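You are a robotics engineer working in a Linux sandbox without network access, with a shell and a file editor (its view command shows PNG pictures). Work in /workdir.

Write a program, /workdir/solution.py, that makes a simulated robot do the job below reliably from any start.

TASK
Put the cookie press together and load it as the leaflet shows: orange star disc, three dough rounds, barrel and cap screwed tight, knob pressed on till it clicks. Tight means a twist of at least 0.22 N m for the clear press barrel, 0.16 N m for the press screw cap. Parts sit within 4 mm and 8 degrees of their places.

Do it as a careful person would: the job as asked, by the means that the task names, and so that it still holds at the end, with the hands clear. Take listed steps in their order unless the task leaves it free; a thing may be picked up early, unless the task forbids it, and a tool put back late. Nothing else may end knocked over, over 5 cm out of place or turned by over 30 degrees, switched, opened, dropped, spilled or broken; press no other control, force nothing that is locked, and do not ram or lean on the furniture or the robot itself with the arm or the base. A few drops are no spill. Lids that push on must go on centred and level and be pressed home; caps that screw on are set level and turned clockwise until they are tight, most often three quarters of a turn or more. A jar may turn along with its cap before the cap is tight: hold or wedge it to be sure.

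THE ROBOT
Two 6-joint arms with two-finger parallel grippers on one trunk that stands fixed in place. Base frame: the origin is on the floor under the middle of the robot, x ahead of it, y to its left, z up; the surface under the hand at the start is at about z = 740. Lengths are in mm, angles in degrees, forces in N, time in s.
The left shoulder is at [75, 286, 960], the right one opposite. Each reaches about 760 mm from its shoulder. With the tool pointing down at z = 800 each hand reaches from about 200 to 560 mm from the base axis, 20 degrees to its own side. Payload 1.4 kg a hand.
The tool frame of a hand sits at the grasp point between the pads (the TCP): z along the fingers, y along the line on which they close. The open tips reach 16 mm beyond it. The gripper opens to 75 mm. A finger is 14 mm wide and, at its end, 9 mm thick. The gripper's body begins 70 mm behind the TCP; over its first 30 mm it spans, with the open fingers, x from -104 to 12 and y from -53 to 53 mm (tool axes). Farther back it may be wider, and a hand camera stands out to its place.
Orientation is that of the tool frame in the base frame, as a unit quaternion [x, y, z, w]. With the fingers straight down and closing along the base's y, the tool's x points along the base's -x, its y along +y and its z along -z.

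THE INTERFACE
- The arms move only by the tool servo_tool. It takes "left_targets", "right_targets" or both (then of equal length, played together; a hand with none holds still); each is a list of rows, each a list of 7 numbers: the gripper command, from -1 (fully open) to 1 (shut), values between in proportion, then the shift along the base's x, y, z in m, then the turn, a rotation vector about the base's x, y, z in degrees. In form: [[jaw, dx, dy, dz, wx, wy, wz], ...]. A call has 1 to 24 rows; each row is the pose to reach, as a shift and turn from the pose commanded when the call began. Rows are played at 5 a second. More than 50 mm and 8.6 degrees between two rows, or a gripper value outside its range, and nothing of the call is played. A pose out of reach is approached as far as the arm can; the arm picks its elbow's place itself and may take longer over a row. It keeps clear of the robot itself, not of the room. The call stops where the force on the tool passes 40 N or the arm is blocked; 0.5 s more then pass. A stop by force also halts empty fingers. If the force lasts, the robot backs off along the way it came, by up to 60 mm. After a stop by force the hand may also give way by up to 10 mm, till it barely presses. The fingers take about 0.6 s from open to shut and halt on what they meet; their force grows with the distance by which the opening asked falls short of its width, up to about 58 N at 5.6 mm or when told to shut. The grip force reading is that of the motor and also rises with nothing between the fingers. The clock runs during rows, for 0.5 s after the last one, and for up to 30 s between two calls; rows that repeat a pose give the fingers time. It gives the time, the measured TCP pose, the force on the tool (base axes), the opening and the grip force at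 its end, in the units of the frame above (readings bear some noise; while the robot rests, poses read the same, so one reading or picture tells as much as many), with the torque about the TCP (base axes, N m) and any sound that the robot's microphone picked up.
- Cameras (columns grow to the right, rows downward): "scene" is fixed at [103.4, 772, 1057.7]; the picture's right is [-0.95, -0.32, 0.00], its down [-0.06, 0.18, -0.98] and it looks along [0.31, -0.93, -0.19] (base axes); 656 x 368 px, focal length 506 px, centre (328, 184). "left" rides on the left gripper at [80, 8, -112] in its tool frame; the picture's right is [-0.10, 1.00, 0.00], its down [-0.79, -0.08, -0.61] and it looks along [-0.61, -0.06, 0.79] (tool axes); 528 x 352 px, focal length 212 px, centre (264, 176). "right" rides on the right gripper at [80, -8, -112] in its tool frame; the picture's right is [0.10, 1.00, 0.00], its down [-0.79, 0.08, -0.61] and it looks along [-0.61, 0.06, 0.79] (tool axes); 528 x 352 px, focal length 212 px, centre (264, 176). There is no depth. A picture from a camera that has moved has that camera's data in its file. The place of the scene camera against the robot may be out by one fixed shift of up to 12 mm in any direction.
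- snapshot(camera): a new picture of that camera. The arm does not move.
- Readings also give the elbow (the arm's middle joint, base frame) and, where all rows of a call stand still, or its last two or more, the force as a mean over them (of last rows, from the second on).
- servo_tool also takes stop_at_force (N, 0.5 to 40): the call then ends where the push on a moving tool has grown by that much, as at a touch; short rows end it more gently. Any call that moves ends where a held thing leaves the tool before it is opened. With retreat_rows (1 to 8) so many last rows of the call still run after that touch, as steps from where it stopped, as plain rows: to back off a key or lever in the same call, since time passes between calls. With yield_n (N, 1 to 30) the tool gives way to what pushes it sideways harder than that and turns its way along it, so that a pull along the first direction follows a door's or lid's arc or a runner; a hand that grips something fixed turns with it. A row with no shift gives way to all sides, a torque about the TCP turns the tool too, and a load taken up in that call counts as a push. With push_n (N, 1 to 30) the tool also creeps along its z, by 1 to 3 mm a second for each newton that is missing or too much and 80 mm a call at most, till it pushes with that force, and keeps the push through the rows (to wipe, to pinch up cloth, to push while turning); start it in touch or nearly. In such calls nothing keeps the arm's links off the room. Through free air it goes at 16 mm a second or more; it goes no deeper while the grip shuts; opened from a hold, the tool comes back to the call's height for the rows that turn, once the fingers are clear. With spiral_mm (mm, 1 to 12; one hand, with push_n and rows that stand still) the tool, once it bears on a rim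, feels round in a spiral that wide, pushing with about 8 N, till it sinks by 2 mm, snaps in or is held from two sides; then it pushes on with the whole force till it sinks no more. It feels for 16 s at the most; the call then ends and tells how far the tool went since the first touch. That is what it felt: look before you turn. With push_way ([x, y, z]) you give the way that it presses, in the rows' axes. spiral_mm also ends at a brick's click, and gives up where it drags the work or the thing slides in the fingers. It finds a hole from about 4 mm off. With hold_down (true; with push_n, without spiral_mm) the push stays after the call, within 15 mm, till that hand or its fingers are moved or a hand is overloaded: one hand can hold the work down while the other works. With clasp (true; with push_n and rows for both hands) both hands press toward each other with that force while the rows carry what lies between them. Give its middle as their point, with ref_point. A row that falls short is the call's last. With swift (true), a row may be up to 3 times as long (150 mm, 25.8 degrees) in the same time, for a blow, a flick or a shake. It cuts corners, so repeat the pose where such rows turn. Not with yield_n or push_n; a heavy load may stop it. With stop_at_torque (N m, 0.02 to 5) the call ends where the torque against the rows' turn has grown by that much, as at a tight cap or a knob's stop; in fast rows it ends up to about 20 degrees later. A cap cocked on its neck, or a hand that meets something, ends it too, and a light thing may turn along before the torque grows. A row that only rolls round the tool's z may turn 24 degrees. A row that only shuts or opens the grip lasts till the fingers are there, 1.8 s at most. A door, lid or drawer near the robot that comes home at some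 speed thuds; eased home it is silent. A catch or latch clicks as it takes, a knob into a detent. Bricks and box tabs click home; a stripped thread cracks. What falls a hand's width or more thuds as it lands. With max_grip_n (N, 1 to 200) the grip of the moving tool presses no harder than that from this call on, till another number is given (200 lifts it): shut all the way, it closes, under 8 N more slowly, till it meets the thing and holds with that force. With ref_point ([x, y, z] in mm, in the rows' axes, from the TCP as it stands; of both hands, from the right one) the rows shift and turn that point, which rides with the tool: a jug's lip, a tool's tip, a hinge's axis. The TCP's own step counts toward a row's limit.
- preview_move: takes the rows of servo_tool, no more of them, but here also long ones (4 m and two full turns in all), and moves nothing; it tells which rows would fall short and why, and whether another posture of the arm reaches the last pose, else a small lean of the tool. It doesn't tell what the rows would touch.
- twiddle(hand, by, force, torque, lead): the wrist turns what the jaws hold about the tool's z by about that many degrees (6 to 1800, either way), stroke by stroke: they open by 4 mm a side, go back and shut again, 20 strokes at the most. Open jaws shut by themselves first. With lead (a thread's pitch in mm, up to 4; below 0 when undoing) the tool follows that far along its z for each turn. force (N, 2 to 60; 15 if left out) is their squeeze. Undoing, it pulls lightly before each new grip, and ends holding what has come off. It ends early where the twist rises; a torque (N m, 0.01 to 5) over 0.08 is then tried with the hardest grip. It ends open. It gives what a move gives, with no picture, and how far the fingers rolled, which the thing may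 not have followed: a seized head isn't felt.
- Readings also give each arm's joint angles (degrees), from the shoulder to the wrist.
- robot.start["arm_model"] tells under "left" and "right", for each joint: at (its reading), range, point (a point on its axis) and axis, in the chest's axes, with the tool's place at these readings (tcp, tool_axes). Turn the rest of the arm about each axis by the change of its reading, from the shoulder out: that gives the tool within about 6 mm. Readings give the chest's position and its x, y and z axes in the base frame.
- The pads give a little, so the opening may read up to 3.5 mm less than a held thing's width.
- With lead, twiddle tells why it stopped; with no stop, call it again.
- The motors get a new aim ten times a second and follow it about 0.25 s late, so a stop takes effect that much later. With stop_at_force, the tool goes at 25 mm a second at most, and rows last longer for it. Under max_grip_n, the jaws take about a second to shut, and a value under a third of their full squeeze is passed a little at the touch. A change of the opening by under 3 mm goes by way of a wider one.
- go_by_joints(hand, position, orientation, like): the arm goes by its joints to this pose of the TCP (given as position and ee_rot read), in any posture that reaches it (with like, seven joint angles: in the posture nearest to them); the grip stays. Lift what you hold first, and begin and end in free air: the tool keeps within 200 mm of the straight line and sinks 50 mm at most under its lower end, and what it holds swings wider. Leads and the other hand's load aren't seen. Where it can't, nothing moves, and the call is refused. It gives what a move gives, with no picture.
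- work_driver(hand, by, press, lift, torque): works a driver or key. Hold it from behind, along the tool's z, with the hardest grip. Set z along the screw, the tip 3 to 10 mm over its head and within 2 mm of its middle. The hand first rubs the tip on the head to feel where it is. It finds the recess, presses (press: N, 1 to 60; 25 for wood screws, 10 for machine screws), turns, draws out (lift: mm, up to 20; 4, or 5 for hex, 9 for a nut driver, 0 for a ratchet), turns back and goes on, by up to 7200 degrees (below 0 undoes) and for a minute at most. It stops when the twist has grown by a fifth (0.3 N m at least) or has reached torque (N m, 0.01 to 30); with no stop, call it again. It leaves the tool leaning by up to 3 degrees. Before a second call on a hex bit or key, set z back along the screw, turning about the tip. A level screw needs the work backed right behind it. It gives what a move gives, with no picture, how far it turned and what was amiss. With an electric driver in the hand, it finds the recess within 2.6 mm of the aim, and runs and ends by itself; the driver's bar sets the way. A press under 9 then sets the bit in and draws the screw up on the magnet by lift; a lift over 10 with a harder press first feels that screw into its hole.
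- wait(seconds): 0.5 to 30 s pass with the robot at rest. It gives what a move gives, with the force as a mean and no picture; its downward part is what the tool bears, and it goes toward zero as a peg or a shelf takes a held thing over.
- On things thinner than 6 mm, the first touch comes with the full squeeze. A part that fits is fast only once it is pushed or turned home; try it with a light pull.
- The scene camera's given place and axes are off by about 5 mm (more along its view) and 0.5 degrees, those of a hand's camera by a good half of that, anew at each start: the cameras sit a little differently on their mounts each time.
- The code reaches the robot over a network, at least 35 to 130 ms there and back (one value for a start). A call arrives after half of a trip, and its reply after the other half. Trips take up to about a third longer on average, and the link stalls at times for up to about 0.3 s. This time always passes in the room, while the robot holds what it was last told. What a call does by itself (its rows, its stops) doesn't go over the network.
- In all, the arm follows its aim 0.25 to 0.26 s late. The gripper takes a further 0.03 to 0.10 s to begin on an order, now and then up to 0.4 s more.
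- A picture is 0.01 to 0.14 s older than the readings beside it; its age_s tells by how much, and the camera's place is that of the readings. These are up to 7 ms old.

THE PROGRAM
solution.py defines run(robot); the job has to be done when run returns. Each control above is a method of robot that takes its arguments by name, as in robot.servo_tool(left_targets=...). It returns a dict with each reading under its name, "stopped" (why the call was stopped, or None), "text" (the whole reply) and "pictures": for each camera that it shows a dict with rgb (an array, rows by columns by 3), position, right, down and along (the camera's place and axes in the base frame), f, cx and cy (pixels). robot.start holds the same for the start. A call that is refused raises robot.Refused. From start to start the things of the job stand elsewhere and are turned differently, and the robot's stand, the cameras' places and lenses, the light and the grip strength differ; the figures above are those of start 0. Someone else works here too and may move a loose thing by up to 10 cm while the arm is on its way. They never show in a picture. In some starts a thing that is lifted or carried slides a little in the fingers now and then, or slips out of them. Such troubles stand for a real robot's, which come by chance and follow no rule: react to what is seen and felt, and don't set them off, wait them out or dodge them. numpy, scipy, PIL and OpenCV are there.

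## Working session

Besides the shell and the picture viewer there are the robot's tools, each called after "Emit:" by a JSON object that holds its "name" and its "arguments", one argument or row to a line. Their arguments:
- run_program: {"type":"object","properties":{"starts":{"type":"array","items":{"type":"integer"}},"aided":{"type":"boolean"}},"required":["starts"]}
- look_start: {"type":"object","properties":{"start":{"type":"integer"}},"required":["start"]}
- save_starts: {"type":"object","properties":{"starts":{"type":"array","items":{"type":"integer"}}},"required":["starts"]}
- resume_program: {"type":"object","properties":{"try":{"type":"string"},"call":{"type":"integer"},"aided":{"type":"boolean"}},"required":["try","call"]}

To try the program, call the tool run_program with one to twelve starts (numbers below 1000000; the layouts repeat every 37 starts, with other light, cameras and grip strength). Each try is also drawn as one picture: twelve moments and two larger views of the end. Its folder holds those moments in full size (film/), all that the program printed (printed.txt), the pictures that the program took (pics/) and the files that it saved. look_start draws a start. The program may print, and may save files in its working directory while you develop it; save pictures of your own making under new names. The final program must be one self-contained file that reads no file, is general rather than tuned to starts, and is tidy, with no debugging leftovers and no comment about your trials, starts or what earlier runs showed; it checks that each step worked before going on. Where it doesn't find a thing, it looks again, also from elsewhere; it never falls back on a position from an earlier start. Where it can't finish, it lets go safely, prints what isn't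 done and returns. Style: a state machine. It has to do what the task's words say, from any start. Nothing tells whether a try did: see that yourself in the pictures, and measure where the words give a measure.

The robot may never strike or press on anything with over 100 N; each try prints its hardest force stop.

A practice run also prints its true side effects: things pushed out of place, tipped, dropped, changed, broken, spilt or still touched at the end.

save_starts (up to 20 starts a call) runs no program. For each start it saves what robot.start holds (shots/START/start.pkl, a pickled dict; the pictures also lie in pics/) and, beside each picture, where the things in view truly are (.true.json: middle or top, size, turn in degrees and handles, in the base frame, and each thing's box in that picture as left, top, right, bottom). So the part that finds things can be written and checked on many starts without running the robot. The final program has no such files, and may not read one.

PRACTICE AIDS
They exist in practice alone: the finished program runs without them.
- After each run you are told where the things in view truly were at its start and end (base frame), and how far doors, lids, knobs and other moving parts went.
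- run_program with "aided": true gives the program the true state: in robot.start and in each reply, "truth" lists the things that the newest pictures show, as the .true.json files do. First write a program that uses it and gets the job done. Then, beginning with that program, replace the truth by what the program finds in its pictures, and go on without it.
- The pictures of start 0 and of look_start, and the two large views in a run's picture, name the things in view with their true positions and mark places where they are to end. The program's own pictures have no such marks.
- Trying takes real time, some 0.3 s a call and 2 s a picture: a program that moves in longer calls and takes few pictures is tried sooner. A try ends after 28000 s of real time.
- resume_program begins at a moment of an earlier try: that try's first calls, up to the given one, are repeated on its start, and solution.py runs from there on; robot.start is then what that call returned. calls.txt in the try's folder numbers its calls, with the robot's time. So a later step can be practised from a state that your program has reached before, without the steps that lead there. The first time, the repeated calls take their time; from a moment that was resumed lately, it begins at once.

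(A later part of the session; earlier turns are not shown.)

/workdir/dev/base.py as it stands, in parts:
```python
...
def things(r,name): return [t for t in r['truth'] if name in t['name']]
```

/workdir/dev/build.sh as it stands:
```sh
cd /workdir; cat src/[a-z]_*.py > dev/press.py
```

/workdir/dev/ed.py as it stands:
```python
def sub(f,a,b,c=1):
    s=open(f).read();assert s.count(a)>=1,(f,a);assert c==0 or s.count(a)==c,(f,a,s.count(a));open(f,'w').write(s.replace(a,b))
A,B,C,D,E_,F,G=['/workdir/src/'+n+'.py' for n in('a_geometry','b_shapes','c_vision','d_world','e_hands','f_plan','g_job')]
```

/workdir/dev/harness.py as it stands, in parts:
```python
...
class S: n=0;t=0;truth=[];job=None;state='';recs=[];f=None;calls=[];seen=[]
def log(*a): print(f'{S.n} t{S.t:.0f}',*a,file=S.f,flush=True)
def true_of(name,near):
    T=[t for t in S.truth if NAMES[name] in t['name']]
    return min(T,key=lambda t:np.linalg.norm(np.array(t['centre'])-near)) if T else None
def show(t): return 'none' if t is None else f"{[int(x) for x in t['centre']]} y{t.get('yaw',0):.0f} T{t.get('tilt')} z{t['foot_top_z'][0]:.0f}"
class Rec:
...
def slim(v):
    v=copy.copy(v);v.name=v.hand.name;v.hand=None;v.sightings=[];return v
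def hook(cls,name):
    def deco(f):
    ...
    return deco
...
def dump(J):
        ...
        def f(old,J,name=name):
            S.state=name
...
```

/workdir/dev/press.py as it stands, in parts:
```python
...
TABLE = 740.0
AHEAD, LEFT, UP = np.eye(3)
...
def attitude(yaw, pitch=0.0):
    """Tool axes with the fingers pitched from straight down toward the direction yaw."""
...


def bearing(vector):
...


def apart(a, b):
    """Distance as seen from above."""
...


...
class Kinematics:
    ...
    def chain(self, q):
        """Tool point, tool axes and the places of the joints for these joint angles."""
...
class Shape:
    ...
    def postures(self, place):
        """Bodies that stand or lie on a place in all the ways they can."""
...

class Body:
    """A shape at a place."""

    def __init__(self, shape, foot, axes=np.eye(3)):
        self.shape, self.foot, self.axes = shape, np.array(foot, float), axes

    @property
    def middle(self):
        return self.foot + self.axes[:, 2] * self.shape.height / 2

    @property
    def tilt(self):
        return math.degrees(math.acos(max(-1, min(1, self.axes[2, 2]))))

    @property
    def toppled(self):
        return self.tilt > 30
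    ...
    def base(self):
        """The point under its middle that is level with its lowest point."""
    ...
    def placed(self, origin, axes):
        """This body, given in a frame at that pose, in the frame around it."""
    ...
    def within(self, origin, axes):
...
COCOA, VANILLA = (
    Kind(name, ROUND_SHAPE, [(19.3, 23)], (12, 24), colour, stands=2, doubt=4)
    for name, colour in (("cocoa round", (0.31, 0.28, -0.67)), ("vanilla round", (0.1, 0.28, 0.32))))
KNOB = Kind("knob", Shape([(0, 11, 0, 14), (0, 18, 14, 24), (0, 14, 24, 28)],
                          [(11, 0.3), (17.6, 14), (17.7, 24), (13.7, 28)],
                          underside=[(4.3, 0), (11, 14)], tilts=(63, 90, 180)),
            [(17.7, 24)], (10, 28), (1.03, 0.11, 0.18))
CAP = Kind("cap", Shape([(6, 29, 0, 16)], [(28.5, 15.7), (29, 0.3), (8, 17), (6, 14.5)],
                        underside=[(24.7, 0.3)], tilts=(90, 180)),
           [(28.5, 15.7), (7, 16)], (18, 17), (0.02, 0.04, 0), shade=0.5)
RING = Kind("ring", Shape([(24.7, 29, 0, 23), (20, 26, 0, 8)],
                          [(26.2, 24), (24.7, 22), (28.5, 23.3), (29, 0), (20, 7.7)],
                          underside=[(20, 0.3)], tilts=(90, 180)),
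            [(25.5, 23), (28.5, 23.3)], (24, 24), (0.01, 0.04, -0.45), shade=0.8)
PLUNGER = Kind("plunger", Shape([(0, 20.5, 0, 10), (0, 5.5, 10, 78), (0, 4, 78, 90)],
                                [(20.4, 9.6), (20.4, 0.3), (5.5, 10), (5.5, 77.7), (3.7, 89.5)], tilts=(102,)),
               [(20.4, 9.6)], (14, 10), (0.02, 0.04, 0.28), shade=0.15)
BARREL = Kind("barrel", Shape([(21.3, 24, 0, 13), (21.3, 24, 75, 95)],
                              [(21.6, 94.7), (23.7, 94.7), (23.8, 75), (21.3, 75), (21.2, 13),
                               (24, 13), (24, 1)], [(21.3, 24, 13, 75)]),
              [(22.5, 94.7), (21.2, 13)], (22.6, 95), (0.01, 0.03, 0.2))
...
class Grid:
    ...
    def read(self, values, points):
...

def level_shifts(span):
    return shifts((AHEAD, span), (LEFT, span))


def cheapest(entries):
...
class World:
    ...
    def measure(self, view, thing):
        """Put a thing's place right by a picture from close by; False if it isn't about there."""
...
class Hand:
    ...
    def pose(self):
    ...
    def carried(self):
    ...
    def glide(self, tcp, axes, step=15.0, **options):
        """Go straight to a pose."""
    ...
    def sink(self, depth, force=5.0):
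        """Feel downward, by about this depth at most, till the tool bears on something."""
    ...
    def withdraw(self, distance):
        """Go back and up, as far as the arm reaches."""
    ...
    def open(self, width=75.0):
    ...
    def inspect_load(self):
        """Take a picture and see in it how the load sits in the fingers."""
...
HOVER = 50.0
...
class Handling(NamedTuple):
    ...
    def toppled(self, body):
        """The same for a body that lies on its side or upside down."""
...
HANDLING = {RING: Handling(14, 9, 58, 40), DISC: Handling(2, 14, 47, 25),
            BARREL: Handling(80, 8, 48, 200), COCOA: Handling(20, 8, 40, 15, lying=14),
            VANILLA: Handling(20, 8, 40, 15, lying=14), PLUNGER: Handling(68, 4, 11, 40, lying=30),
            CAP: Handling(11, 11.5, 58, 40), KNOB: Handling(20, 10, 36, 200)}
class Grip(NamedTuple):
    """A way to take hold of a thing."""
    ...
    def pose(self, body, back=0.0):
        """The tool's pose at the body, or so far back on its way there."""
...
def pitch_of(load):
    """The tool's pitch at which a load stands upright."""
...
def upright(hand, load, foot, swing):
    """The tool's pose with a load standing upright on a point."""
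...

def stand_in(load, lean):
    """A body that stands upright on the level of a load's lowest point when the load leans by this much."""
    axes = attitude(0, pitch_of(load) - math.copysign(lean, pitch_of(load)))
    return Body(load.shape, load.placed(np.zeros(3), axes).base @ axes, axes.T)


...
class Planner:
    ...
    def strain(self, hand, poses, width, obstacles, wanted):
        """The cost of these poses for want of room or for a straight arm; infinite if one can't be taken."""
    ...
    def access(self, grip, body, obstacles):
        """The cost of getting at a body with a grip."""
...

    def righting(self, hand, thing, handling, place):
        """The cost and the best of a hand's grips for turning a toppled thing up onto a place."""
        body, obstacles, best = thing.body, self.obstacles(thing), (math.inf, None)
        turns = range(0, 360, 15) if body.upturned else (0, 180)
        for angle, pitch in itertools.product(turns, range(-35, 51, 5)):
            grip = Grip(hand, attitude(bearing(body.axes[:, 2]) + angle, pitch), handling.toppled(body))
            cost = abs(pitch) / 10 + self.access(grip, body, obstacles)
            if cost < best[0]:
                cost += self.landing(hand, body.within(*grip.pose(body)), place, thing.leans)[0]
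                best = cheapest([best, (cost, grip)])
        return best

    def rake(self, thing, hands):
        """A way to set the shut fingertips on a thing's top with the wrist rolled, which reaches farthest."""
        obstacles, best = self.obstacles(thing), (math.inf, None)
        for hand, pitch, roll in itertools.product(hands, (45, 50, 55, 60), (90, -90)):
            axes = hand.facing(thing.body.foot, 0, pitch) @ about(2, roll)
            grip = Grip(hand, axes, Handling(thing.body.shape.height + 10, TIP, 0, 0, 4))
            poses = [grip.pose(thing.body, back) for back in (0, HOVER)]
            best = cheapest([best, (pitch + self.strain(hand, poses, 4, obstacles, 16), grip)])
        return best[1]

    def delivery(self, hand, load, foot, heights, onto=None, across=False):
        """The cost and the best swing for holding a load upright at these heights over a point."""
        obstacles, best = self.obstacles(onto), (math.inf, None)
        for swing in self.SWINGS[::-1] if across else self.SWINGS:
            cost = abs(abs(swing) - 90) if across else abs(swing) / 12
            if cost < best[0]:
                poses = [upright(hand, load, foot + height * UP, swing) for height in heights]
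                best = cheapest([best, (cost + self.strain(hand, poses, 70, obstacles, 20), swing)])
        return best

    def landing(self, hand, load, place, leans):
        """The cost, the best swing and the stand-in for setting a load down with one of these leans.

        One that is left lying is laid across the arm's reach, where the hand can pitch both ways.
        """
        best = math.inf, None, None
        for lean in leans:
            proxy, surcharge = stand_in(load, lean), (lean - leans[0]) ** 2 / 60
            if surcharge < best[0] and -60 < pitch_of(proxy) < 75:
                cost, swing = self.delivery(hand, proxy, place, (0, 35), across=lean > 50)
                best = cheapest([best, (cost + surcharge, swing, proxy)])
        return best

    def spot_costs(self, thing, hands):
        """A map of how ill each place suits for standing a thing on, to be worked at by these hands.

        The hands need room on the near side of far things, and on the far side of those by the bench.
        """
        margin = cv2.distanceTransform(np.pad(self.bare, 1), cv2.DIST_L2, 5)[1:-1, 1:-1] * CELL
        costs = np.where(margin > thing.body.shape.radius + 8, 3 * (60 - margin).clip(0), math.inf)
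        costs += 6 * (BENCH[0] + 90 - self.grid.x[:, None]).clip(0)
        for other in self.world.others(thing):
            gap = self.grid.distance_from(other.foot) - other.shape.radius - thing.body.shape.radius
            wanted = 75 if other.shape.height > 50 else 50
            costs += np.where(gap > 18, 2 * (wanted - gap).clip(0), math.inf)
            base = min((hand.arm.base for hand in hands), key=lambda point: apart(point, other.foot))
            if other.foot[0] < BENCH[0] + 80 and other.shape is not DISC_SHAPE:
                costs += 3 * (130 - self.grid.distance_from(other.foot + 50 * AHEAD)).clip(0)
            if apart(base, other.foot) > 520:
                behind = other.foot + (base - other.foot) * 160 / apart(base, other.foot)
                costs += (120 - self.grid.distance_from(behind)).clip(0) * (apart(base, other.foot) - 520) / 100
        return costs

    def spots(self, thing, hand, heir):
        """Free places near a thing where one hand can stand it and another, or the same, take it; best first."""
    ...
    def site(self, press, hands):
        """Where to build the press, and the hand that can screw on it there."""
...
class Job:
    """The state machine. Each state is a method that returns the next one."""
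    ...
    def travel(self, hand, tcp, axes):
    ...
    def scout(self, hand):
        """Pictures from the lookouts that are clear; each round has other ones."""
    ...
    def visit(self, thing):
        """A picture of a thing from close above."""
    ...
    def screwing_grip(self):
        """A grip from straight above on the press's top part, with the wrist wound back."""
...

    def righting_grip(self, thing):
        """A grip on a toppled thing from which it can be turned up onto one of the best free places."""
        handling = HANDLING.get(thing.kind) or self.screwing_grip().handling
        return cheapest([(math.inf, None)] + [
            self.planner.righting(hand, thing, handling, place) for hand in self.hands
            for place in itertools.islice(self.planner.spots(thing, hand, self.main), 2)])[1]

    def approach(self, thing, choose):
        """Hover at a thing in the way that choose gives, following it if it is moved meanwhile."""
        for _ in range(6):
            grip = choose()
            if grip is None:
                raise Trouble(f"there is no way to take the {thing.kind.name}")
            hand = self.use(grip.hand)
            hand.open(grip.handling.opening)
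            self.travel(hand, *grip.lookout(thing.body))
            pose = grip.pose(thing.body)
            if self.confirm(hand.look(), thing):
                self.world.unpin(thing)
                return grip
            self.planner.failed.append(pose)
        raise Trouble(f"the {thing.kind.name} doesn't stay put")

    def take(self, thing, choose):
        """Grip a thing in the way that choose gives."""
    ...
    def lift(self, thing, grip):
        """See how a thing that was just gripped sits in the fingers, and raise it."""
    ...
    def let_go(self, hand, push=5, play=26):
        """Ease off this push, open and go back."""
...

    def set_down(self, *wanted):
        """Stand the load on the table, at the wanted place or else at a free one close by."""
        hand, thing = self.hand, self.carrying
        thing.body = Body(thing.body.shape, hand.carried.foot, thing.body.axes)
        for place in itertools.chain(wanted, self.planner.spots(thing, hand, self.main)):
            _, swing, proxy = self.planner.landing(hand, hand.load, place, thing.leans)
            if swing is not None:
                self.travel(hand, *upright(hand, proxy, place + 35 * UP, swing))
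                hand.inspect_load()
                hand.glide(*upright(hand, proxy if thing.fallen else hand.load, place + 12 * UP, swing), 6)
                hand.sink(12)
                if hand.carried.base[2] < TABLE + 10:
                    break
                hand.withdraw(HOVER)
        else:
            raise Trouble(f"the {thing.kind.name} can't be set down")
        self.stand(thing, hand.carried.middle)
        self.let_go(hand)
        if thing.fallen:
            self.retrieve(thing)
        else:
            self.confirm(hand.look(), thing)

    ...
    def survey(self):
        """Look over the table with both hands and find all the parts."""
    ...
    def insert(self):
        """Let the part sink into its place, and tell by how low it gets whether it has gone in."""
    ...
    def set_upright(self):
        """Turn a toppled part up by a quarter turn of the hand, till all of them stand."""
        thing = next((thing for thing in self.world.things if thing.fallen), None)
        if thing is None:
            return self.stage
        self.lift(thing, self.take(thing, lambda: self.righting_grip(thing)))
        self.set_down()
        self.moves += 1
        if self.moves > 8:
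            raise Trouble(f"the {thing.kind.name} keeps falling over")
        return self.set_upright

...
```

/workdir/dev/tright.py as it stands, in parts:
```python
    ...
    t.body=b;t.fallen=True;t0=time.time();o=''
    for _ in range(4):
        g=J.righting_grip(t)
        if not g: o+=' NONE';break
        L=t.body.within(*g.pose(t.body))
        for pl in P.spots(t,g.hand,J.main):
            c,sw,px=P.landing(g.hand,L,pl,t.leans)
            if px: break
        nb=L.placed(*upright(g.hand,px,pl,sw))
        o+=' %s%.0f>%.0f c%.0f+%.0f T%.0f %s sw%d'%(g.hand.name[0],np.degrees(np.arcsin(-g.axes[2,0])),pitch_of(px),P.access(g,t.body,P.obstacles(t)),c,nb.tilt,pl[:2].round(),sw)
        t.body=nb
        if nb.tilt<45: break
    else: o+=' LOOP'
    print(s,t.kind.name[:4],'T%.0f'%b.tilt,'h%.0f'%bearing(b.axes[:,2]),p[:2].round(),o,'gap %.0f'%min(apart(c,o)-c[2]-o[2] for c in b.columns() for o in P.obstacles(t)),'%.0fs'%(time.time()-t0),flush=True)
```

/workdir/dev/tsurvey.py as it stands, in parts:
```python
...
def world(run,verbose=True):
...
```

```bash
cd /workdir; python3 - <<'E'
import sys,re; sys.path.insert(0,'dev')
from ed import *
s=open(D).read();i=s.index("\n    @property\n    def leans");j=s.index("\n\ndef level_shifts");open(D,'w').write(s[:i]+s[j:])
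s=open(F).read()
i=s.index("    def landing(");j=s.index("    def spot_costs(");s=s[:i]+s[j:]
i=s.index("    def righting(");j=s.index("    def rake(")
s=s[:i]+'''    def righting(self, hands, thing, body, handling):
        """The cost and the best grip for turning a thing that lies like this body as far up as can be."""
        obstacles, best = self.obstacles(thing), (math.inf, None)
        turns = range(0, 360, 15) if body.upturned else (0, 180)
        for hand, angle, pitch in itertools.product(hands, turns, range(-35, 51, 5)):
            grip = Grip(hand, attitude(bearing(body.axes[:, 2]) + angle, pitch), handling.toppled(body))
            load, choice = body.within(*grip.pose(body)), release_leans(body)
            cost = abs(pitch) / 10 + min(
                ((lean - choice[0]) ** 2 / 40 for lean in choice if -41 < pitch_of(stand_in(load, lean)) < 56),
                default=math.inf)
            if cost < best[0]:
                best = cheapest([best, (cost + self.access(grip, body, obstacles), grip)])
        return best

'''+s[j:]
open(F,'w').write(s)
sub(F,'''onto=None, across=False):
        """The cost and the best swing for holding a load upright at these heights over a point."""
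        obstacles, best = self.obstacles(onto), (math.inf, None)
        for swing in self.SWINGS[::-1] if across else self.SWINGS:
            cost = abs(abs(swing) - 90) if across else abs(swing) / 12
            if cost < best[0]:
                poses = [upright(hand, load, foot + height * UP, swing) for height in heights]
                best = cheapest([best, (cost + self.strain(hand, poses, 70, obstacles, 20), swing)])
''','''onto=None, sequel=None):
        """The cost and the best swing for holding a load upright at these heights over a point.

        sequel gives what the first of these poses costs later on.
        """
        obstacles, best = self.obstacles(onto), (math.inf, None)
        for swing in self.SWINGS:
            if abs(swing) / 12 < best[0]:
                poses = [upright(hand, load, foot + height * UP, swing) for height in heights]
                cost = abs(swing) / 12 + self.strain(hand, poses, 70, obstacles, 20)
                best = cheapest([best, (cost + (sequel(poses[0]) if sequel and cost < best[0] else 0), swing)])
''')
sub(F,'''def stand_in(load, lean):''','''def release_leans(body):
    """How far from upright a body may be when it is next let go, best first.

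    A lying one is stood up, or else only turned as it lies; an upturned one goes on its side.
    """
    tipping = bearing((body.shape.height / 2, body.shape.solids[0][1]))
    return (90,) if body.upturned else (*range(0, int(0.55 * tipping), 5), body.tilt) if body.toppled else (0,)


def stand_in(load, lean):''')
s=open(G).read()
i=s.index("    def righting_grip(");j=s.index("    def approach(")
s=s[:i]+'''    def righting(self, thing, body):
        handling = HANDLING.get(thing.kind) or self.screwing_grip().handling
        return self.planner.righting(self.hands, thing, body, handling)

'''+s[j:]
open(G,'w').write(s)
sub(G,'lambda: self.righting_grip(thing)','lambda: self.righting(thing, thing.body)[1]')
sub(G,'''        for place in itertools.chain(wanted, self.planner.spots(thing, hand, self.main)):
            _, swing, proxy = self.planner.landing(hand, hand.load, place, thing.leans)
            if swing is not None:
                self.travel(hand, *upright(hand, proxy, place + 35 * UP, swing))
                hand.inspect_load()
                hand.glide(*upright(hand, proxy if thing.fallen else hand.load, place + 12 * UP, swing), 6)
                hand.sink(12)
                if hand.carried.base[2] < TABLE + 10:
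                    break
                hand.withdraw(HOVER)
''','''        for place, swing, lean in self.landings(thing, wanted):
            self.travel(hand, *upright(hand, stand_in(hand.load, lean), place + 35 * UP, swing))
            hand.inspect_load()
            hand.glide(*upright(hand, stand_in(hand.load, lean), place + 12 * UP, swing), 6)
            hand.sink(12)
            if hand.carried.base[2] < TABLE + 10:
                break
            hand.withdraw(HOVER)
''')
sub(G,'''    def set_down(self''','''    def landings(self, thing, wanted):
        """Places, swings and leans for setting the load down; left lying, it must be easy to stand up next."""
        def sequel(pose):
            cost = self.righting(thing, hand.load.placed(*pose))[0]
            return cost if cost < 90 else math.inf

        hand = self.hand
        for lean in release_leans(thing.body):
            for place in itertools.chain(wanted, self.planner.spots(thing, hand, self.main)):
                _, swing = self.planner.delivery(hand, stand_in(hand.load, lean), place, (0, 35),
                                                 sequel=sequel if lean > 50 else None)
                if swing is not None:
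                    yield place, swing, lean

    def set_down(self''')
s=open('dev/tright.py').read();i=s.index("    for _ in range(4):");j=s.index("        t.body=nb")
s=s[:i]+'''    for _ in range(4):
        c,g=J.righting(t,t.body)
        if not g: o+=' NONE';break
        L=g.hand.load=t.body.within(*g.pose(t.body));J.hand=g.hand;J.world.things.remove(t)
        pl,sw,lean=next(J.landings(t,()),(None,)*3);J.world.things.append(t)
        if pl is None: o+=' NOLAND';break
        px=stand_in(L,lean);nb=L.placed(*upright(g.hand,px,pl,sw))
        o+=' %s%.0f>%.0f c%.0f T%.0f %s sw%d'%(g.hand.name[0],np.degrees(np.arcsin(-g.axes[2,0])),pitch_of(px),c,nb.tilt,pl[:2].round(),sw)
'''+s[j:]
open('dev/tright.py','w').write(s)
E
sh dev/build.sh; cd dev; (python3 tright.py 1 40  > ../tmp/r1.txt & python3 tright.py 2 40  > ../tmp/r2.txt; wait); cat ../tmp/r1.txt ../tmp/r2.txt | sort -k2,3 | grep "NO\|LOOP\|>.*>.*>" | cut -c1-250;  cat ../tmp/r1.txt ../tmp/r2.txt | awk '{print $NF}' | sort -n | tail -3
```

```text
10 barr T90 h0 [718. -80.]  NONE gap 14 0s
29 barr T90 h0 [ 310. -145.]  NONE gap 10 0s
5 barr T90 h-140 [345.  21.]  NONE gap 7 0s
5 barr T90 h20 [339.   7.]  NONE gap 9 0s
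7 barr T90 h160 [582.  46.]  NONE gap 20 0s
8 barr T90 h140 [355. -40.]  NONE gap 6 0s
8 cap T90 h20 [248.  28.]  NONE gap 59 0s
17 coco T90 h-120 [ 234. -153.]  NONE gap 26 0s
19 coco T90 h40 [418. 136.]  NONE gap 9 0s
2 coco T90 h-140 [ 421. -128.]  NONE gap 4 0s
20 coco T90 h40 [ 431. -176.]  NONE gap 10 0s
25 coco T90 h160 [417. -40.]  NONE gap 10 0s
30 coco T90 h-40 [433.  64.]  NONE gap 18 0s
30 coco T90 h-60 [350.  59.]  NONE gap 7 0s
30 coco T90 h180 [415.  59.]  NONE gap 10 0s
31 coco T90 h140 [355.  65.]  NONE gap 7 0s
33 coco T90 h0 [488. -13.]  NONE gap 14 0s
22 knob T90 h-60 [ 642. -118.]  NONE gap 241 0s
0 plun T102 h-160 [422. -51.]  NOLAND gap 66 22s
10 plun T102 h180 [408. 239.]  NOLAND gap 46 27s
13 plun T102 h-140 [476.  40.]  NOLAND gap 84 23s
14 plun T102 h-140 [ 416. -309.]  NOLAND gap 176 16s
17 plun T102 h0 [ 572. -232.]  NOLAND gap 134 32s
17 plun T102 h80 [ 527. -266.]  NOLAND gap 141 40s
18 plun T102 h-60 [607. -49.]  NOLAND gap 64 38s
2 plun T102 h-80 [634.  42.]  NONE gap 34 0s
20 plun T102 h140 [606.  42.]  NOLAND gap 36 64s
22 plun T102 h0 [362. 121.]  NOLAND gap 27 5s
26 plun T102 h80 [530. 138.]  NONE gap 13 0s
29 plun T102 h-60 [ 436. -178.]  NOLAND gap 21 7s
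31 plun T102 h140 [334.  57.]  NOLAND gap 22 47s
33 plun T102 h-40 [ 545. -163.]  NOLAND gap 37 11s
36 plun T102 h-160 [636. -92.]  NONE gap 90 0s
7 plun T102 h140 [431. -11.]  NOLAND gap 23 42s
7 plun T102 h180 [411.   5.]  NOLAND gap 24 70s
47s
64s
70s
```

```bash
cd /workdir; python3 - <<'E'
import sys,re; sys.path.insert(0,'dev')
from ed import *
sub(F,'0.55 * tipping','0.66 * tipping')
sub('dev/tright.py',"'%.0fs'%(time.time()-t0)","[(u.kind.name[:5],round(apart(u.body.foot,b.middle)-u.body.shape.radius)) for u in J.world.things if u is not t and apart(u.body.foot,b.middle)<100],'rest %.0f'%min(apart(r,b.middle)-32 for r in P.rest),'%.0fs'%(time.time()-t0)")
E
sh dev/build.sh; cd dev; (python3 tright.py 1 40 coc,plu > ../tmp/r1.txt & python3 tright.py 2 40 coc,plu > ../tmp/r2.txt; wait); cat ../tmp/r1.txt ../tmp/r2.txt | sort -k2,3 | grep "NO\|LOOP\|>.*>.*>" | cut -c1-250;  cat ../tmp/r1.txt ../tmp/r2.txt | awk '{print $NF}' | sort -n | tail -3
```

```text
17 coco T90 h-120 [ 234. -153.]  NONE gap 26 [('press', 57)] rest 184 0s
19 coco T90 h40 [418. 136.]  NONE gap 9 [('press', 41), ('yello', 69)] rest 36 0s
2 coco T90 h-140 [ 421. -128.]  NONE gap 4 [('press', 29), ('vanil', 72)] rest 270 0s
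20 coco T90 h40 [ 431. -176.]  NONE gap 10 [('press', 34), ('vanil', 76)] rest 249 0s
25 coco T90 h160 [417. -40.]  NONE gap 10 [('press', 33)] rest 50 0s
30 coco T90 h-40 [433.  64.]  NONE gap 18 [('vanil', 45), ('blue ', 54)] rest 46 0s
30 coco T90 h-60 [350.  59.]  NONE gap 7 [('press', 28), ('vanil', 49)] rest 47 0s
30 coco T90 h180 [415.  59.]  NONE gap 10 [('vanil', 33), ('blue ', 60)] rest 49 0s
31 coco T90 h140 [355.  65.]  NONE gap 7 [('press', 64), ('plung', 28)] rest 69 0s
33 coco T90 h0 [488. -13.]  NONE gap 14 [('press', 70), ('knob', 33)] rest 92 0s
2 plun T102 h-80 [634.  42.]  NONE gap 34 [] rest 98 0s
26 plun T102 h80 [530. 138.]  NONE gap 13 [('blue ', 44)] rest 26 0s
36 plun T102 h-160 [636. -92.]  NONE gap 90 [] rest 321 0s
8s
8s
10s
```

```bash
cd /workdir; cat > dev/flips.py <<'E'
"""dev: lay parts down or turn them over on purpose, then have the program right them"""
from harness import *
import harness
def quarter(J,t,goal):
    """turn t to tilt goal"""
    Pl=J.planner;H=HANDLING[t.kind];b=t.body
    H=H.toppled(b) if b.toppled else H._replace(beyond=8,height=max(12,H.lying or H.height))
    def choose():
        b=t.body;best=(math.inf,None);ob=Pl.obstacles(t)
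        for h,a,p in itertools.product(J.hands,(0,180) if b.toppled else range(0,360,15),range(-35,51,5)):
            g=Grip(h,attitude(bearing(b.axes[:,2])+a,p),H)
            if -43<pitch_of(stand_in(b.within(*g.pose(b)),goal))<58: best=cheapest([best,(Pl.access(g,b,ob),g)])
        return best[1]
    if choose() is None: log('NO GRIP',t.kind.name);return False
    J.lift(t,J.take(t,choose));h=J.hand;px=stand_in(h.load,goal)
    for place in Pl.spots(t,h,J.main):
        def sequel(pose):
            c=J.righting(t,h.load.placed(*pose))[0]
            return c if c<90 else math.inf
        c,sw=Pl.delivery(h,px,place,(0,35),sequel=sequel if 180 in t.kind.shape.tilts and goal<150 else lambda p:S.rng.uniform(0,25))
        if sw is not None: break
    else: J.set_down();return False
    J.travel(h,*upright(h,px,place+35*UP,sw));h.glide(*upright(h,px,place+12*UP,sw),6);h.sink(12)
    t.body=min(t.kind.shape.postures(np.append(h.carried.middle[:2],740)),key=lambda b:-b.axes[:,2]@h.carried.axes[:,2]);t.fallen=True
    J.world.things.append(t);J.let_go(h);v=J.visit(t);note(J,t);J.world.measure(v,t);return True
def note(J,t):
    S.seen[-1][0].update(things=[(x.kind,x.body) for x in J.world.things if x is not t],kind=t.kind,prior=t.body)
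@hook(World,'examine')
def _(old,W,thing,views,*a):
    note(S.job,thing);t0=time.process_time();q,b=old(W,thing,views,*a)
    log('  EXAMINE',thing.kind.name,'q%.2f'%q,b.middle,'T%.0f h%.0f'%(b.tilt,bearing(b.axes[:,2])),'true',show(true_of(thing.kind.name,b.middle)),'%.0fs'%(time.process_time()-t0));return q,b
def collect(robot):
    S.f=open('log.txt','w');S.until=99;rb=Rec(robot);J=S.job=Job(rb)
    S.rng=rng=np.random.default_rng(int(abs(robot.start['left_position'][0])*100))
    try:
        J.survey();J.main=J.planner.site(J.press,J.hands)[1];J.stage=None
        for kind in [CAP,(RING,KNOB)[rng.integers(2)],COCOA,(BARREL,PLUNGER)[rng.integers(2)]]:
            t=min((t for t in J.world.things if t.kind is kind),key=lambda t:abs(t.body.foot[0]-430));S.state='drop';J.moves=J.troubles=0
            try:
                if not quarter(J,t,kind.shape.tilts[0] if kind is PLUNGER else 90): continue
                if 180 in kind.shape.tilts: quarter(J,t,180)
                for k,v in zip(range(3),J.scout(J.hand)): note(J,t)
            except Trouble as e: log('TROUBLE (setup)',e)
            t.body=Body(kind.shape,np.append(t.body.middle[:2]+rng.normal(size=2)*20,740));t.fallen=True
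            J.run(J.recover);log('RESULT',kind.name,show(true_of(kind.name,t.body.middle)),t.fallen)
            if t.fallen: break
        dump(J);log('END')
    except Exception: traceback.print_exc(file=S.f);S.f.flush();print(traceback.format_exc()[-600:])
    finally:
        for r,v,_ in S.seen:
            w=slim(v);w.rgb=cv2.imencode('.png',w.rgb)[1];w.free=cv2.imencode('.png',w.free)[1];S.recs.append(dict(r,view=w))
        pickle.dump((S.recs,S.calls),open('recs.pkl','wb'))
E
cat > solution.py <<'E'
import sys; sys.path.insert(0,'/workdir/dev')
from flips import collect
def run(robot): collect(robot)
E
```

```text
(no output)
```

Emit:
{"name": "run_program", "arguments": {
  "starts": [0,1,5,6],
  "aided": true
}}

```text
start 0: the program ran to its end; ended at 1739 s after 544 calls; force stops 0; side effects: none; picture: runs/059_start0/film.png
truly, at the start (base frame, mm): press foot ring middle [264.0, -4.0, 752.0], turned -59.0 degrees; orange star disc middle [335.0, 92.0, 760.0], turned -90.0 degrees; cocoa dough round middle [421.0, -8.0, 752.0], turned 149.0 degrees; vanilla dough round middle [561.0, 133.0, 752.0], turned -63.0 degrees; cocoa dough round middle [279.0, -217.0, 752.0], turned 153.0 degrees; press plunger middle [548.0, -55.0, 785.0], turned 136.0 degrees; clear press barrel middle [401.0, -227.0, 787.0], turned -16.0 degrees; press screw cap middle [539.0, -134.0, 748.0], turned -99.0 degrees; red press knob middle [364.0, 168.0, 754.0], turned 154.0 degrees; yellow flower disc middle [255.0, 92.0, 760.0], turned -90.0 degrees; small white board middle [363.0, -136.0, 743.0], turned -90.0 degrees; wooden disc rest middle [335.0, 92.0, 749.0], turned -90.0 degrees; blue clover disc middle [415.0, 91.0, 760.0], turned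 -90.0 degrees; clear square lid middle [333.0, -422.0, 760.0], turned -90.0 degrees; brown carton middle [288.0, 364.0, 754.0], turned -86.0 degrees; yellow carton middle [398.0, 364.0, 754.0], turned -95.0 degrees
truly, at the end (base frame, mm): press foot ring middle [331.0, -57.0, 769.0], turned 56.0 degrees; orange star disc middle [335.0, 92.0, 760.0], turned -90.0 degrees; cocoa dough round middle [421.0, -8.0, 752.0], turned 149.0 degrees; vanilla dough round middle [561.0, 133.0, 752.0], turned -63.0 degrees; cocoa dough round middle [279.0, -217.0, 752.0], turned 153.0 degrees; press plunger middle [548.0, -55.0, 785.0], turned 136.0 degrees; clear press barrel middle [401.0, -227.0, 787.0], turned -16.0 degrees; press screw cap middle [526.0, -200.0, 748.0], turned -41.0 degrees; red press knob middle [364.0, 168.0, 754.0], turned 154.0 degrees; brown carton middle [288.0, 364.0, 754.0], turned -86.0 degrees; clear square lid middle [333.0, -422.0, 760.0], turned -90.0 degrees; pink cookie mailer right inner wall middle [350.0, 473.0, 741.0], turned to -0.0 degrees (shut 90.0, open 0.0); yellow carton middle [398.0, 364.0, 754.0], turned -95.0 degrees; pink cookie mailer right wall top middle [350.0, 504.0, 741.0], turned to -0.0 degrees (shut 90.0, open 0.0); pink cookie mailer right outer wall middle [350.0, 536.0, 741.0], turned to -0.0 degrees (shut 90.0, open 0.0); clear gift box middle [333.0, -622.0, 758.0], turned -90.0 degrees
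truly, parts that move: pink cookie mailer right inner wall turns from 90 (shut) to 0 (open) degrees: -0 at the start, -0 to -0 on the way, -0 at the end; pink cookie mailer right wall top turns from 90 (shut) to 0 (open) degrees: -0 at the start, -0 to -0 on the way, -0 at the end; pink cookie mailer right outer wall turns from 90 (shut) to 0 (open) degrees: -0 at the start, -0 to -0 on the way, -0 at the end; pink cookie mailer right front ear turns from 90 (shut) to 0 (open) degrees: -0 at the start, -0 to -0 on the way, -0 at the end
set_upright: the ring keeps falling over
set_upright: the ring keeps falling over
set_upright: the ring keeps falling over
set_upright: the ring keeps falling over
set_upright: the ring keeps falling over
set_upright: the ring keeps falling over
set_upright: the ring keeps falling over
set_upright: the ring keeps falling over
not done: orange disc, barrel, cocoa round, vanilla round, cocoa round, plunger, cap, knob

start 1: the program ran to its end; ended at 1152 s after 193 calls; force stops 0; side effects: none; picture: runs/059_start1/film.png
truly, at the start (base frame, mm): press foot ring middle [346.0, -60.0, 752.0], turned 25.0 degrees; orange star disc middle [356.0, 92.0, 760.0], turned -91.0 degrees; cocoa dough round middle [277.0, -237.0, 755.0], turned 75.0 degrees; vanilla dough round middle [268.0, 4.0, 752.0], turned 9.0 degrees; cocoa dough round middle [452.0, -15.0, 752.0], turned -141.0 degrees; press plunger middle [419.0, 244.0, 785.0], turned 63.0 degrees; clear press barrel middle [507.0, -277.0, 787.0], turned 51.0 degrees; press screw cap middle [554.0, -149.0, 748.0], turned 169.0 degrees; red press knob middle [587.0, 148.0, 754.0], turned -43.0 degrees; yellow flower disc middle [276.0, 93.0, 760.0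], turned -91.0 degrees; wooden disc rest middle [356.0, 92.0, 749.0], turned -91.0 degrees; small white board middle [363.0, -186.0, 743.0], turned -90.0 degrees; blue clover disc middle [436.0, 90.0, 760.0], turned -91.0 degrees; brown carton middle [288.0, 314.0, 754.0], turned -86.0 degrees; yellow carton middle [398.0, 314.0, 754.0], turned -95.0 degrees; clear square lid middle [333.0, -472.0, 760.0], turned -90.0 degrees
truly, at the end (base frame, mm): press foot ring middle [343.0, -53.0, 752.0], turned 25.0 degrees; orange star disc middle [356.0, 92.0, 760.0], turned -91.0 degrees; cocoa dough round middle [277.0, -237.0, 755.0], turned 75.0 degrees; vanilla dough round middle [268.0, 4.0, 752.0], turned 9.0 degrees; cocoa dough round middle [452.0, -15.0, 752.0], turned -141.0 degrees; press plunger middle [419.0, 244.0, 785.0], turned 63.0 degrees; clear press barrel middle [507.0, -277.0, 787.0], turned 51.0 degrees; press screw cap middle [387.0, -113.0, 748.0], turned 158.0 degrees; red press knob middle [587.0, 148.0, 754.0], turned -43.0 degrees; brown carton middle [288.0, 314.0, 754.0], turned -86.0 degrees; clear square lid middle [333.0, -472.0, 760.0], turned -90.0 degrees; pink cookie mailer right front ear middle [271.0, 497.0, 741.0], turned to -0.0 degrees (shut 90.0, open 0.0); pink cookie mailer right inner wall middle [350.0, 423.0, 741.0], turned to -0.0 degrees (shut 90.0, open 0.0); pink cookie mailer right outer wall middle [350.0, 486.0, 741.0], turned to -0.0 degrees (shut 90.0, open 0.0); yellow carton middle [398.0, 314.0, 754.0], turned -95.0 degrees; pink cookie mailer front wall middle [270.0, 609.0, 741.0], turned to 0.0 degrees (shut 90.0, open 0.0)
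truly, parts that move: pink cookie mailer right inner wall turns from 90 (shut) to 0 (open) degrees: -0 at the start, -0 to -0 on the way, -0 at the end; pink cookie mailer right wall top turns from 90 (shut) to 0 (open) degrees: -0 at the start, -0 to -0 on the way, -0 at the end; pink cookie mailer right outer wall turns from 90 (shut) to 0 (open) degrees: -0 at the start, -0 to -0 on the way, -0 at the end; pink cookie mailer right front ear turns from 90 (shut) to 0 (open) degrees: -0 at the start, -0 to -0 on the way, -0 at the end; pink cookie mailer right back ear turns from 90 (shut) to 0 (open) degrees: 0 at the start, 0 to 0 on the way, 0 at the end; pink cookie mailer front wall turns from 90 (shut) to 0 (open) degrees: 0 at the start, 0 to 0 on the way, 0 at the end
recover: the cap doesn't come to rest
set_upright: there is no way to take the cap
set_upright: the fingers met something on their way to the cap
recover: the cap doesn't come to rest
set_upright: there is no way to take the cap
set_upright: there is no way to take the cap
set_upright: there is no way to take the cap
set_upright: there is no way to take the cap
not done: orange disc, barrel, cocoa round, vanilla round, cocoa round, plunger, cap, knob

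start 5: the program ran to its end; ended at 1888 s after 349 calls; force stops 0; side effects: none; picture: runs/059_start5/film.png
truly, at the start (base frame, mm): press foot ring middle [434.0, -35.0, 752.0], turned 62.0 degrees; orange star disc middle [393.0, 116.0, 760.0], turned -87.0 degrees; cocoa dough round middle [337.0, -139.0, 758.0], turned 107.0 degrees; vanilla dough round middle [385.0, -240.0, 752.0], turned -27.0 degrees; cocoa dough round middle [487.0, -149.0, 758.0], turned -106.0 degrees; press plunger middle [572.0, 40.0, 785.0], turned 178.0 degrees; clear press barrel middle [314.0, 22.0, 787.0], turned 17.0 degrees; press screw cap middle [611.0, -176.0, 748.0], turned -164.0 degrees; red press knob middle [499.0, 281.0, 754.0], turned -171.0 degrees; yellow flower disc middle [313.0, 112.0, 760.0], turned -87.0 degrees; wooden disc rest middle [393.0, 116.0, 749.0], turned -87.0 degrees; small white board middle [437.0, -139.0, 743.0], turned -87.0 degrees; blue clover disc middle [473.0, 120.0, 760.0], turned -87.0 degrees; brown carton middle [338.0, 364.0, 754.0], turned -86.0 degrees; yellow carton middle [448.0, 364.0, 754.0], turned -95.0 degrees; clear square lid middle [383.0, -422.0, 760.0], turned -90.0 degrees
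truly, at the end (base frame, mm): press foot ring middle [533.0, -62.0, 752.0], turned 61.0 degrees; orange star disc middle [393.0, 116.0, 760.0], turned -87.0 degrees; cocoa dough round middle [337.0, -139.0, 758.0], turned 107.0 degrees; vanilla dough round middle [385.0, -240.0, 752.0], turned -27.0 degrees; cocoa dough round middle [436.0, 37.0, 752.0], turned 89.0 degrees; press plunger middle [572.0, 40.0, 785.0], turned 178.0 degrees; clear press barrel middle [304.0, -48.0, 787.0], turned 35.0 degrees; press screw cap middle [568.0, -216.0, 748.0], turned -96.0 degrees; red press knob middle [499.0, 281.0, 754.0], turned -171.0 degrees; yellow flower disc middle [313.0, 112.0, 760.0], turned -87.0 degrees; small white board middle [437.0, -139.0, 743.0], turned -87.0 degrees; wooden disc rest middle [393.0, 116.0, 749.0], turned -87.0 degrees; blue clover disc middle [473.0, 120.0, 760.0], turned -87.0 degrees; clear square lid middle [383.0, -422.0, 760.0], turned -90.0 degrees; clear gift box middle [383.0, -622.0, 758.0], turned -90.0 degrees; red divider strip middle [516.0, -527.0, 760.0], turned -90.0 degrees
truly, parts that move: pink cookie mailer right inner wall turns from 90 (shut) to 0 (open) degrees: -0 at the start, -0 to -0 on the way, -0 at the end; pink cookie mailer right front ear turns from 90 (shut) to 0 (open) degrees: -0 at the start, -0 to -0 on the way, -0 at the end; pink cookie mailer right wall top turns from 90 (shut) to 0 (open) degrees: -0 at the start, -0 to -0 on the way, -0 at the end; pink cookie mailer right outer wall turns from 90 (shut) to 0 (open) degrees: -0 at the start, -0 to -0 on the way, -0 at the end
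set_upright: 'NoneType' object is not subscriptable
recover: the barrel doesn't come to rest

start 6: the program ran to its end; ended at 956 s after 154 calls; force stops 0; side effects: none; picture: runs/059_start6/film.png
truly, at the start (base frame, mm): press foot ring middle [416.0, -41.0, 752.0], turned 37.0 degrees; orange star disc middle [368.0, 114.0, 760.0], turned -90.0 degrees; cocoa dough round middle [293.0, -53.0, 752.0], turned 28.0 degrees; vanilla dough round middle [432.0, -221.0, 752.0], turned 165.0 degrees; cocoa dough round middle [339.0, 219.0, 752.0], turned 18.0 degrees; press plunger middle [499.0, 13.0, 785.0], turned -91.0 degrees; clear press barrel middle [534.0, -218.0, 787.0], turned -16.0 degrees; press screw cap middle [548.0, -107.0, 748.0], turned 85.0 degrees; red press knob middle [594.0, 198.0, 754.0], turned -65.0 degrees; yellow flower disc middle [288.0, 114.0, 760.0], turned -90.0 degrees; wooden disc rest middle [368.0, 114.0, 749.0], turned -90.0 degrees; clear square lid middle [333.0, -422.0, 760.0], turned -90.0 degrees; blue clover disc middle [448.0, 114.0, 760.0], turned -90.0 degrees; clear gift box middle [333.0, -622.0, 758.0], turned -90.0 degrees; brown carton middle [288.0, 364.0, 754.0], turned -86.0 degrees; red divider strip middle [466.0, -527.0, 760.0], turned -90.0 degrees
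truly, at the end (base frame, mm): press foot ring middle [416.0, -41.0, 752.0], turned 37.0 degrees; orange star disc middle [368.0, 114.0, 760.0], turned -90.0 degrees; cocoa dough round middle [293.0, -53.0, 752.0], turned 28.0 degrees; vanilla dough round middle [432.0, -221.0, 752.0], turned 165.0 degrees; cocoa dough round middle [339.0, 219.0, 752.0], turned 18.0 degrees; press plunger middle [499.0, 13.0, 785.0], turned -91.0 degrees; clear press barrel middle [534.0, -218.0, 787.0], turned -16.0 degrees; press screw cap middle [275.0, -224.0, 769.0], turned 125.0 degrees; red press knob middle [594.0, 198.0, 754.0], turned -65.0 degrees; brown carton middle [288.0, 364.0, 754.0], turned -86.0 degrees; clear square lid middle [333.0, -422.0, 760.0], turned -90.0 degrees; pink cookie mailer right inner wall middle [350.0, 473.0, 741.0], turned to -0.0 degrees (shut 90.0, open 0.0); yellow carton middle [398.0, 364.0, 754.0], turned -95.0 degrees; pink cookie mailer right wall top middle [350.0, 504.0, 741.0], turned to -0.0 degrees (shut 90.0, open 0.0); pink cookie mailer right outer wall middle [350.0, 536.0, 741.0], turned to -0.0 degrees (shut 90.0, open 0.0); clear gift box middle [333.0, -622.0, 758.0], turned -90.0 degrees
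truly, parts that move: pink cookie mailer right inner wall turns from 90 (shut) to 0 (open) degrees: -0 at the start, -0 to -0 on the way, -0 at the end; pink cookie mailer right wall top turns from 90 (shut) to 0 (open) degrees: -0 at the start, -0 to -0 on the way, -0 at the end; pink cookie mailer right outer wall turns from 90 (shut) to 0 (open) degrees: -0 at the start, -0 to -0 on the way, -0 at the end; pink cookie mailer right front ear turns from 90 (shut) to 0 (open) degrees: -0 at the start, -0 to -0 on the way, -0 at the end
recover: the cap doesn't come to rest
set_upright: there is no way to take the cap
set_upright: there is no way to take the cap
recover: the cap doesn't come to rest
recover: the cap doesn't come to rest
set_upright: there is no way to take the cap
recover: the cap doesn't come to rest
recover: the cap doesn't come to rest
not done: orange disc, barrel, cocoa round, vanilla round, cocoa round, plunger, cap, knob
```

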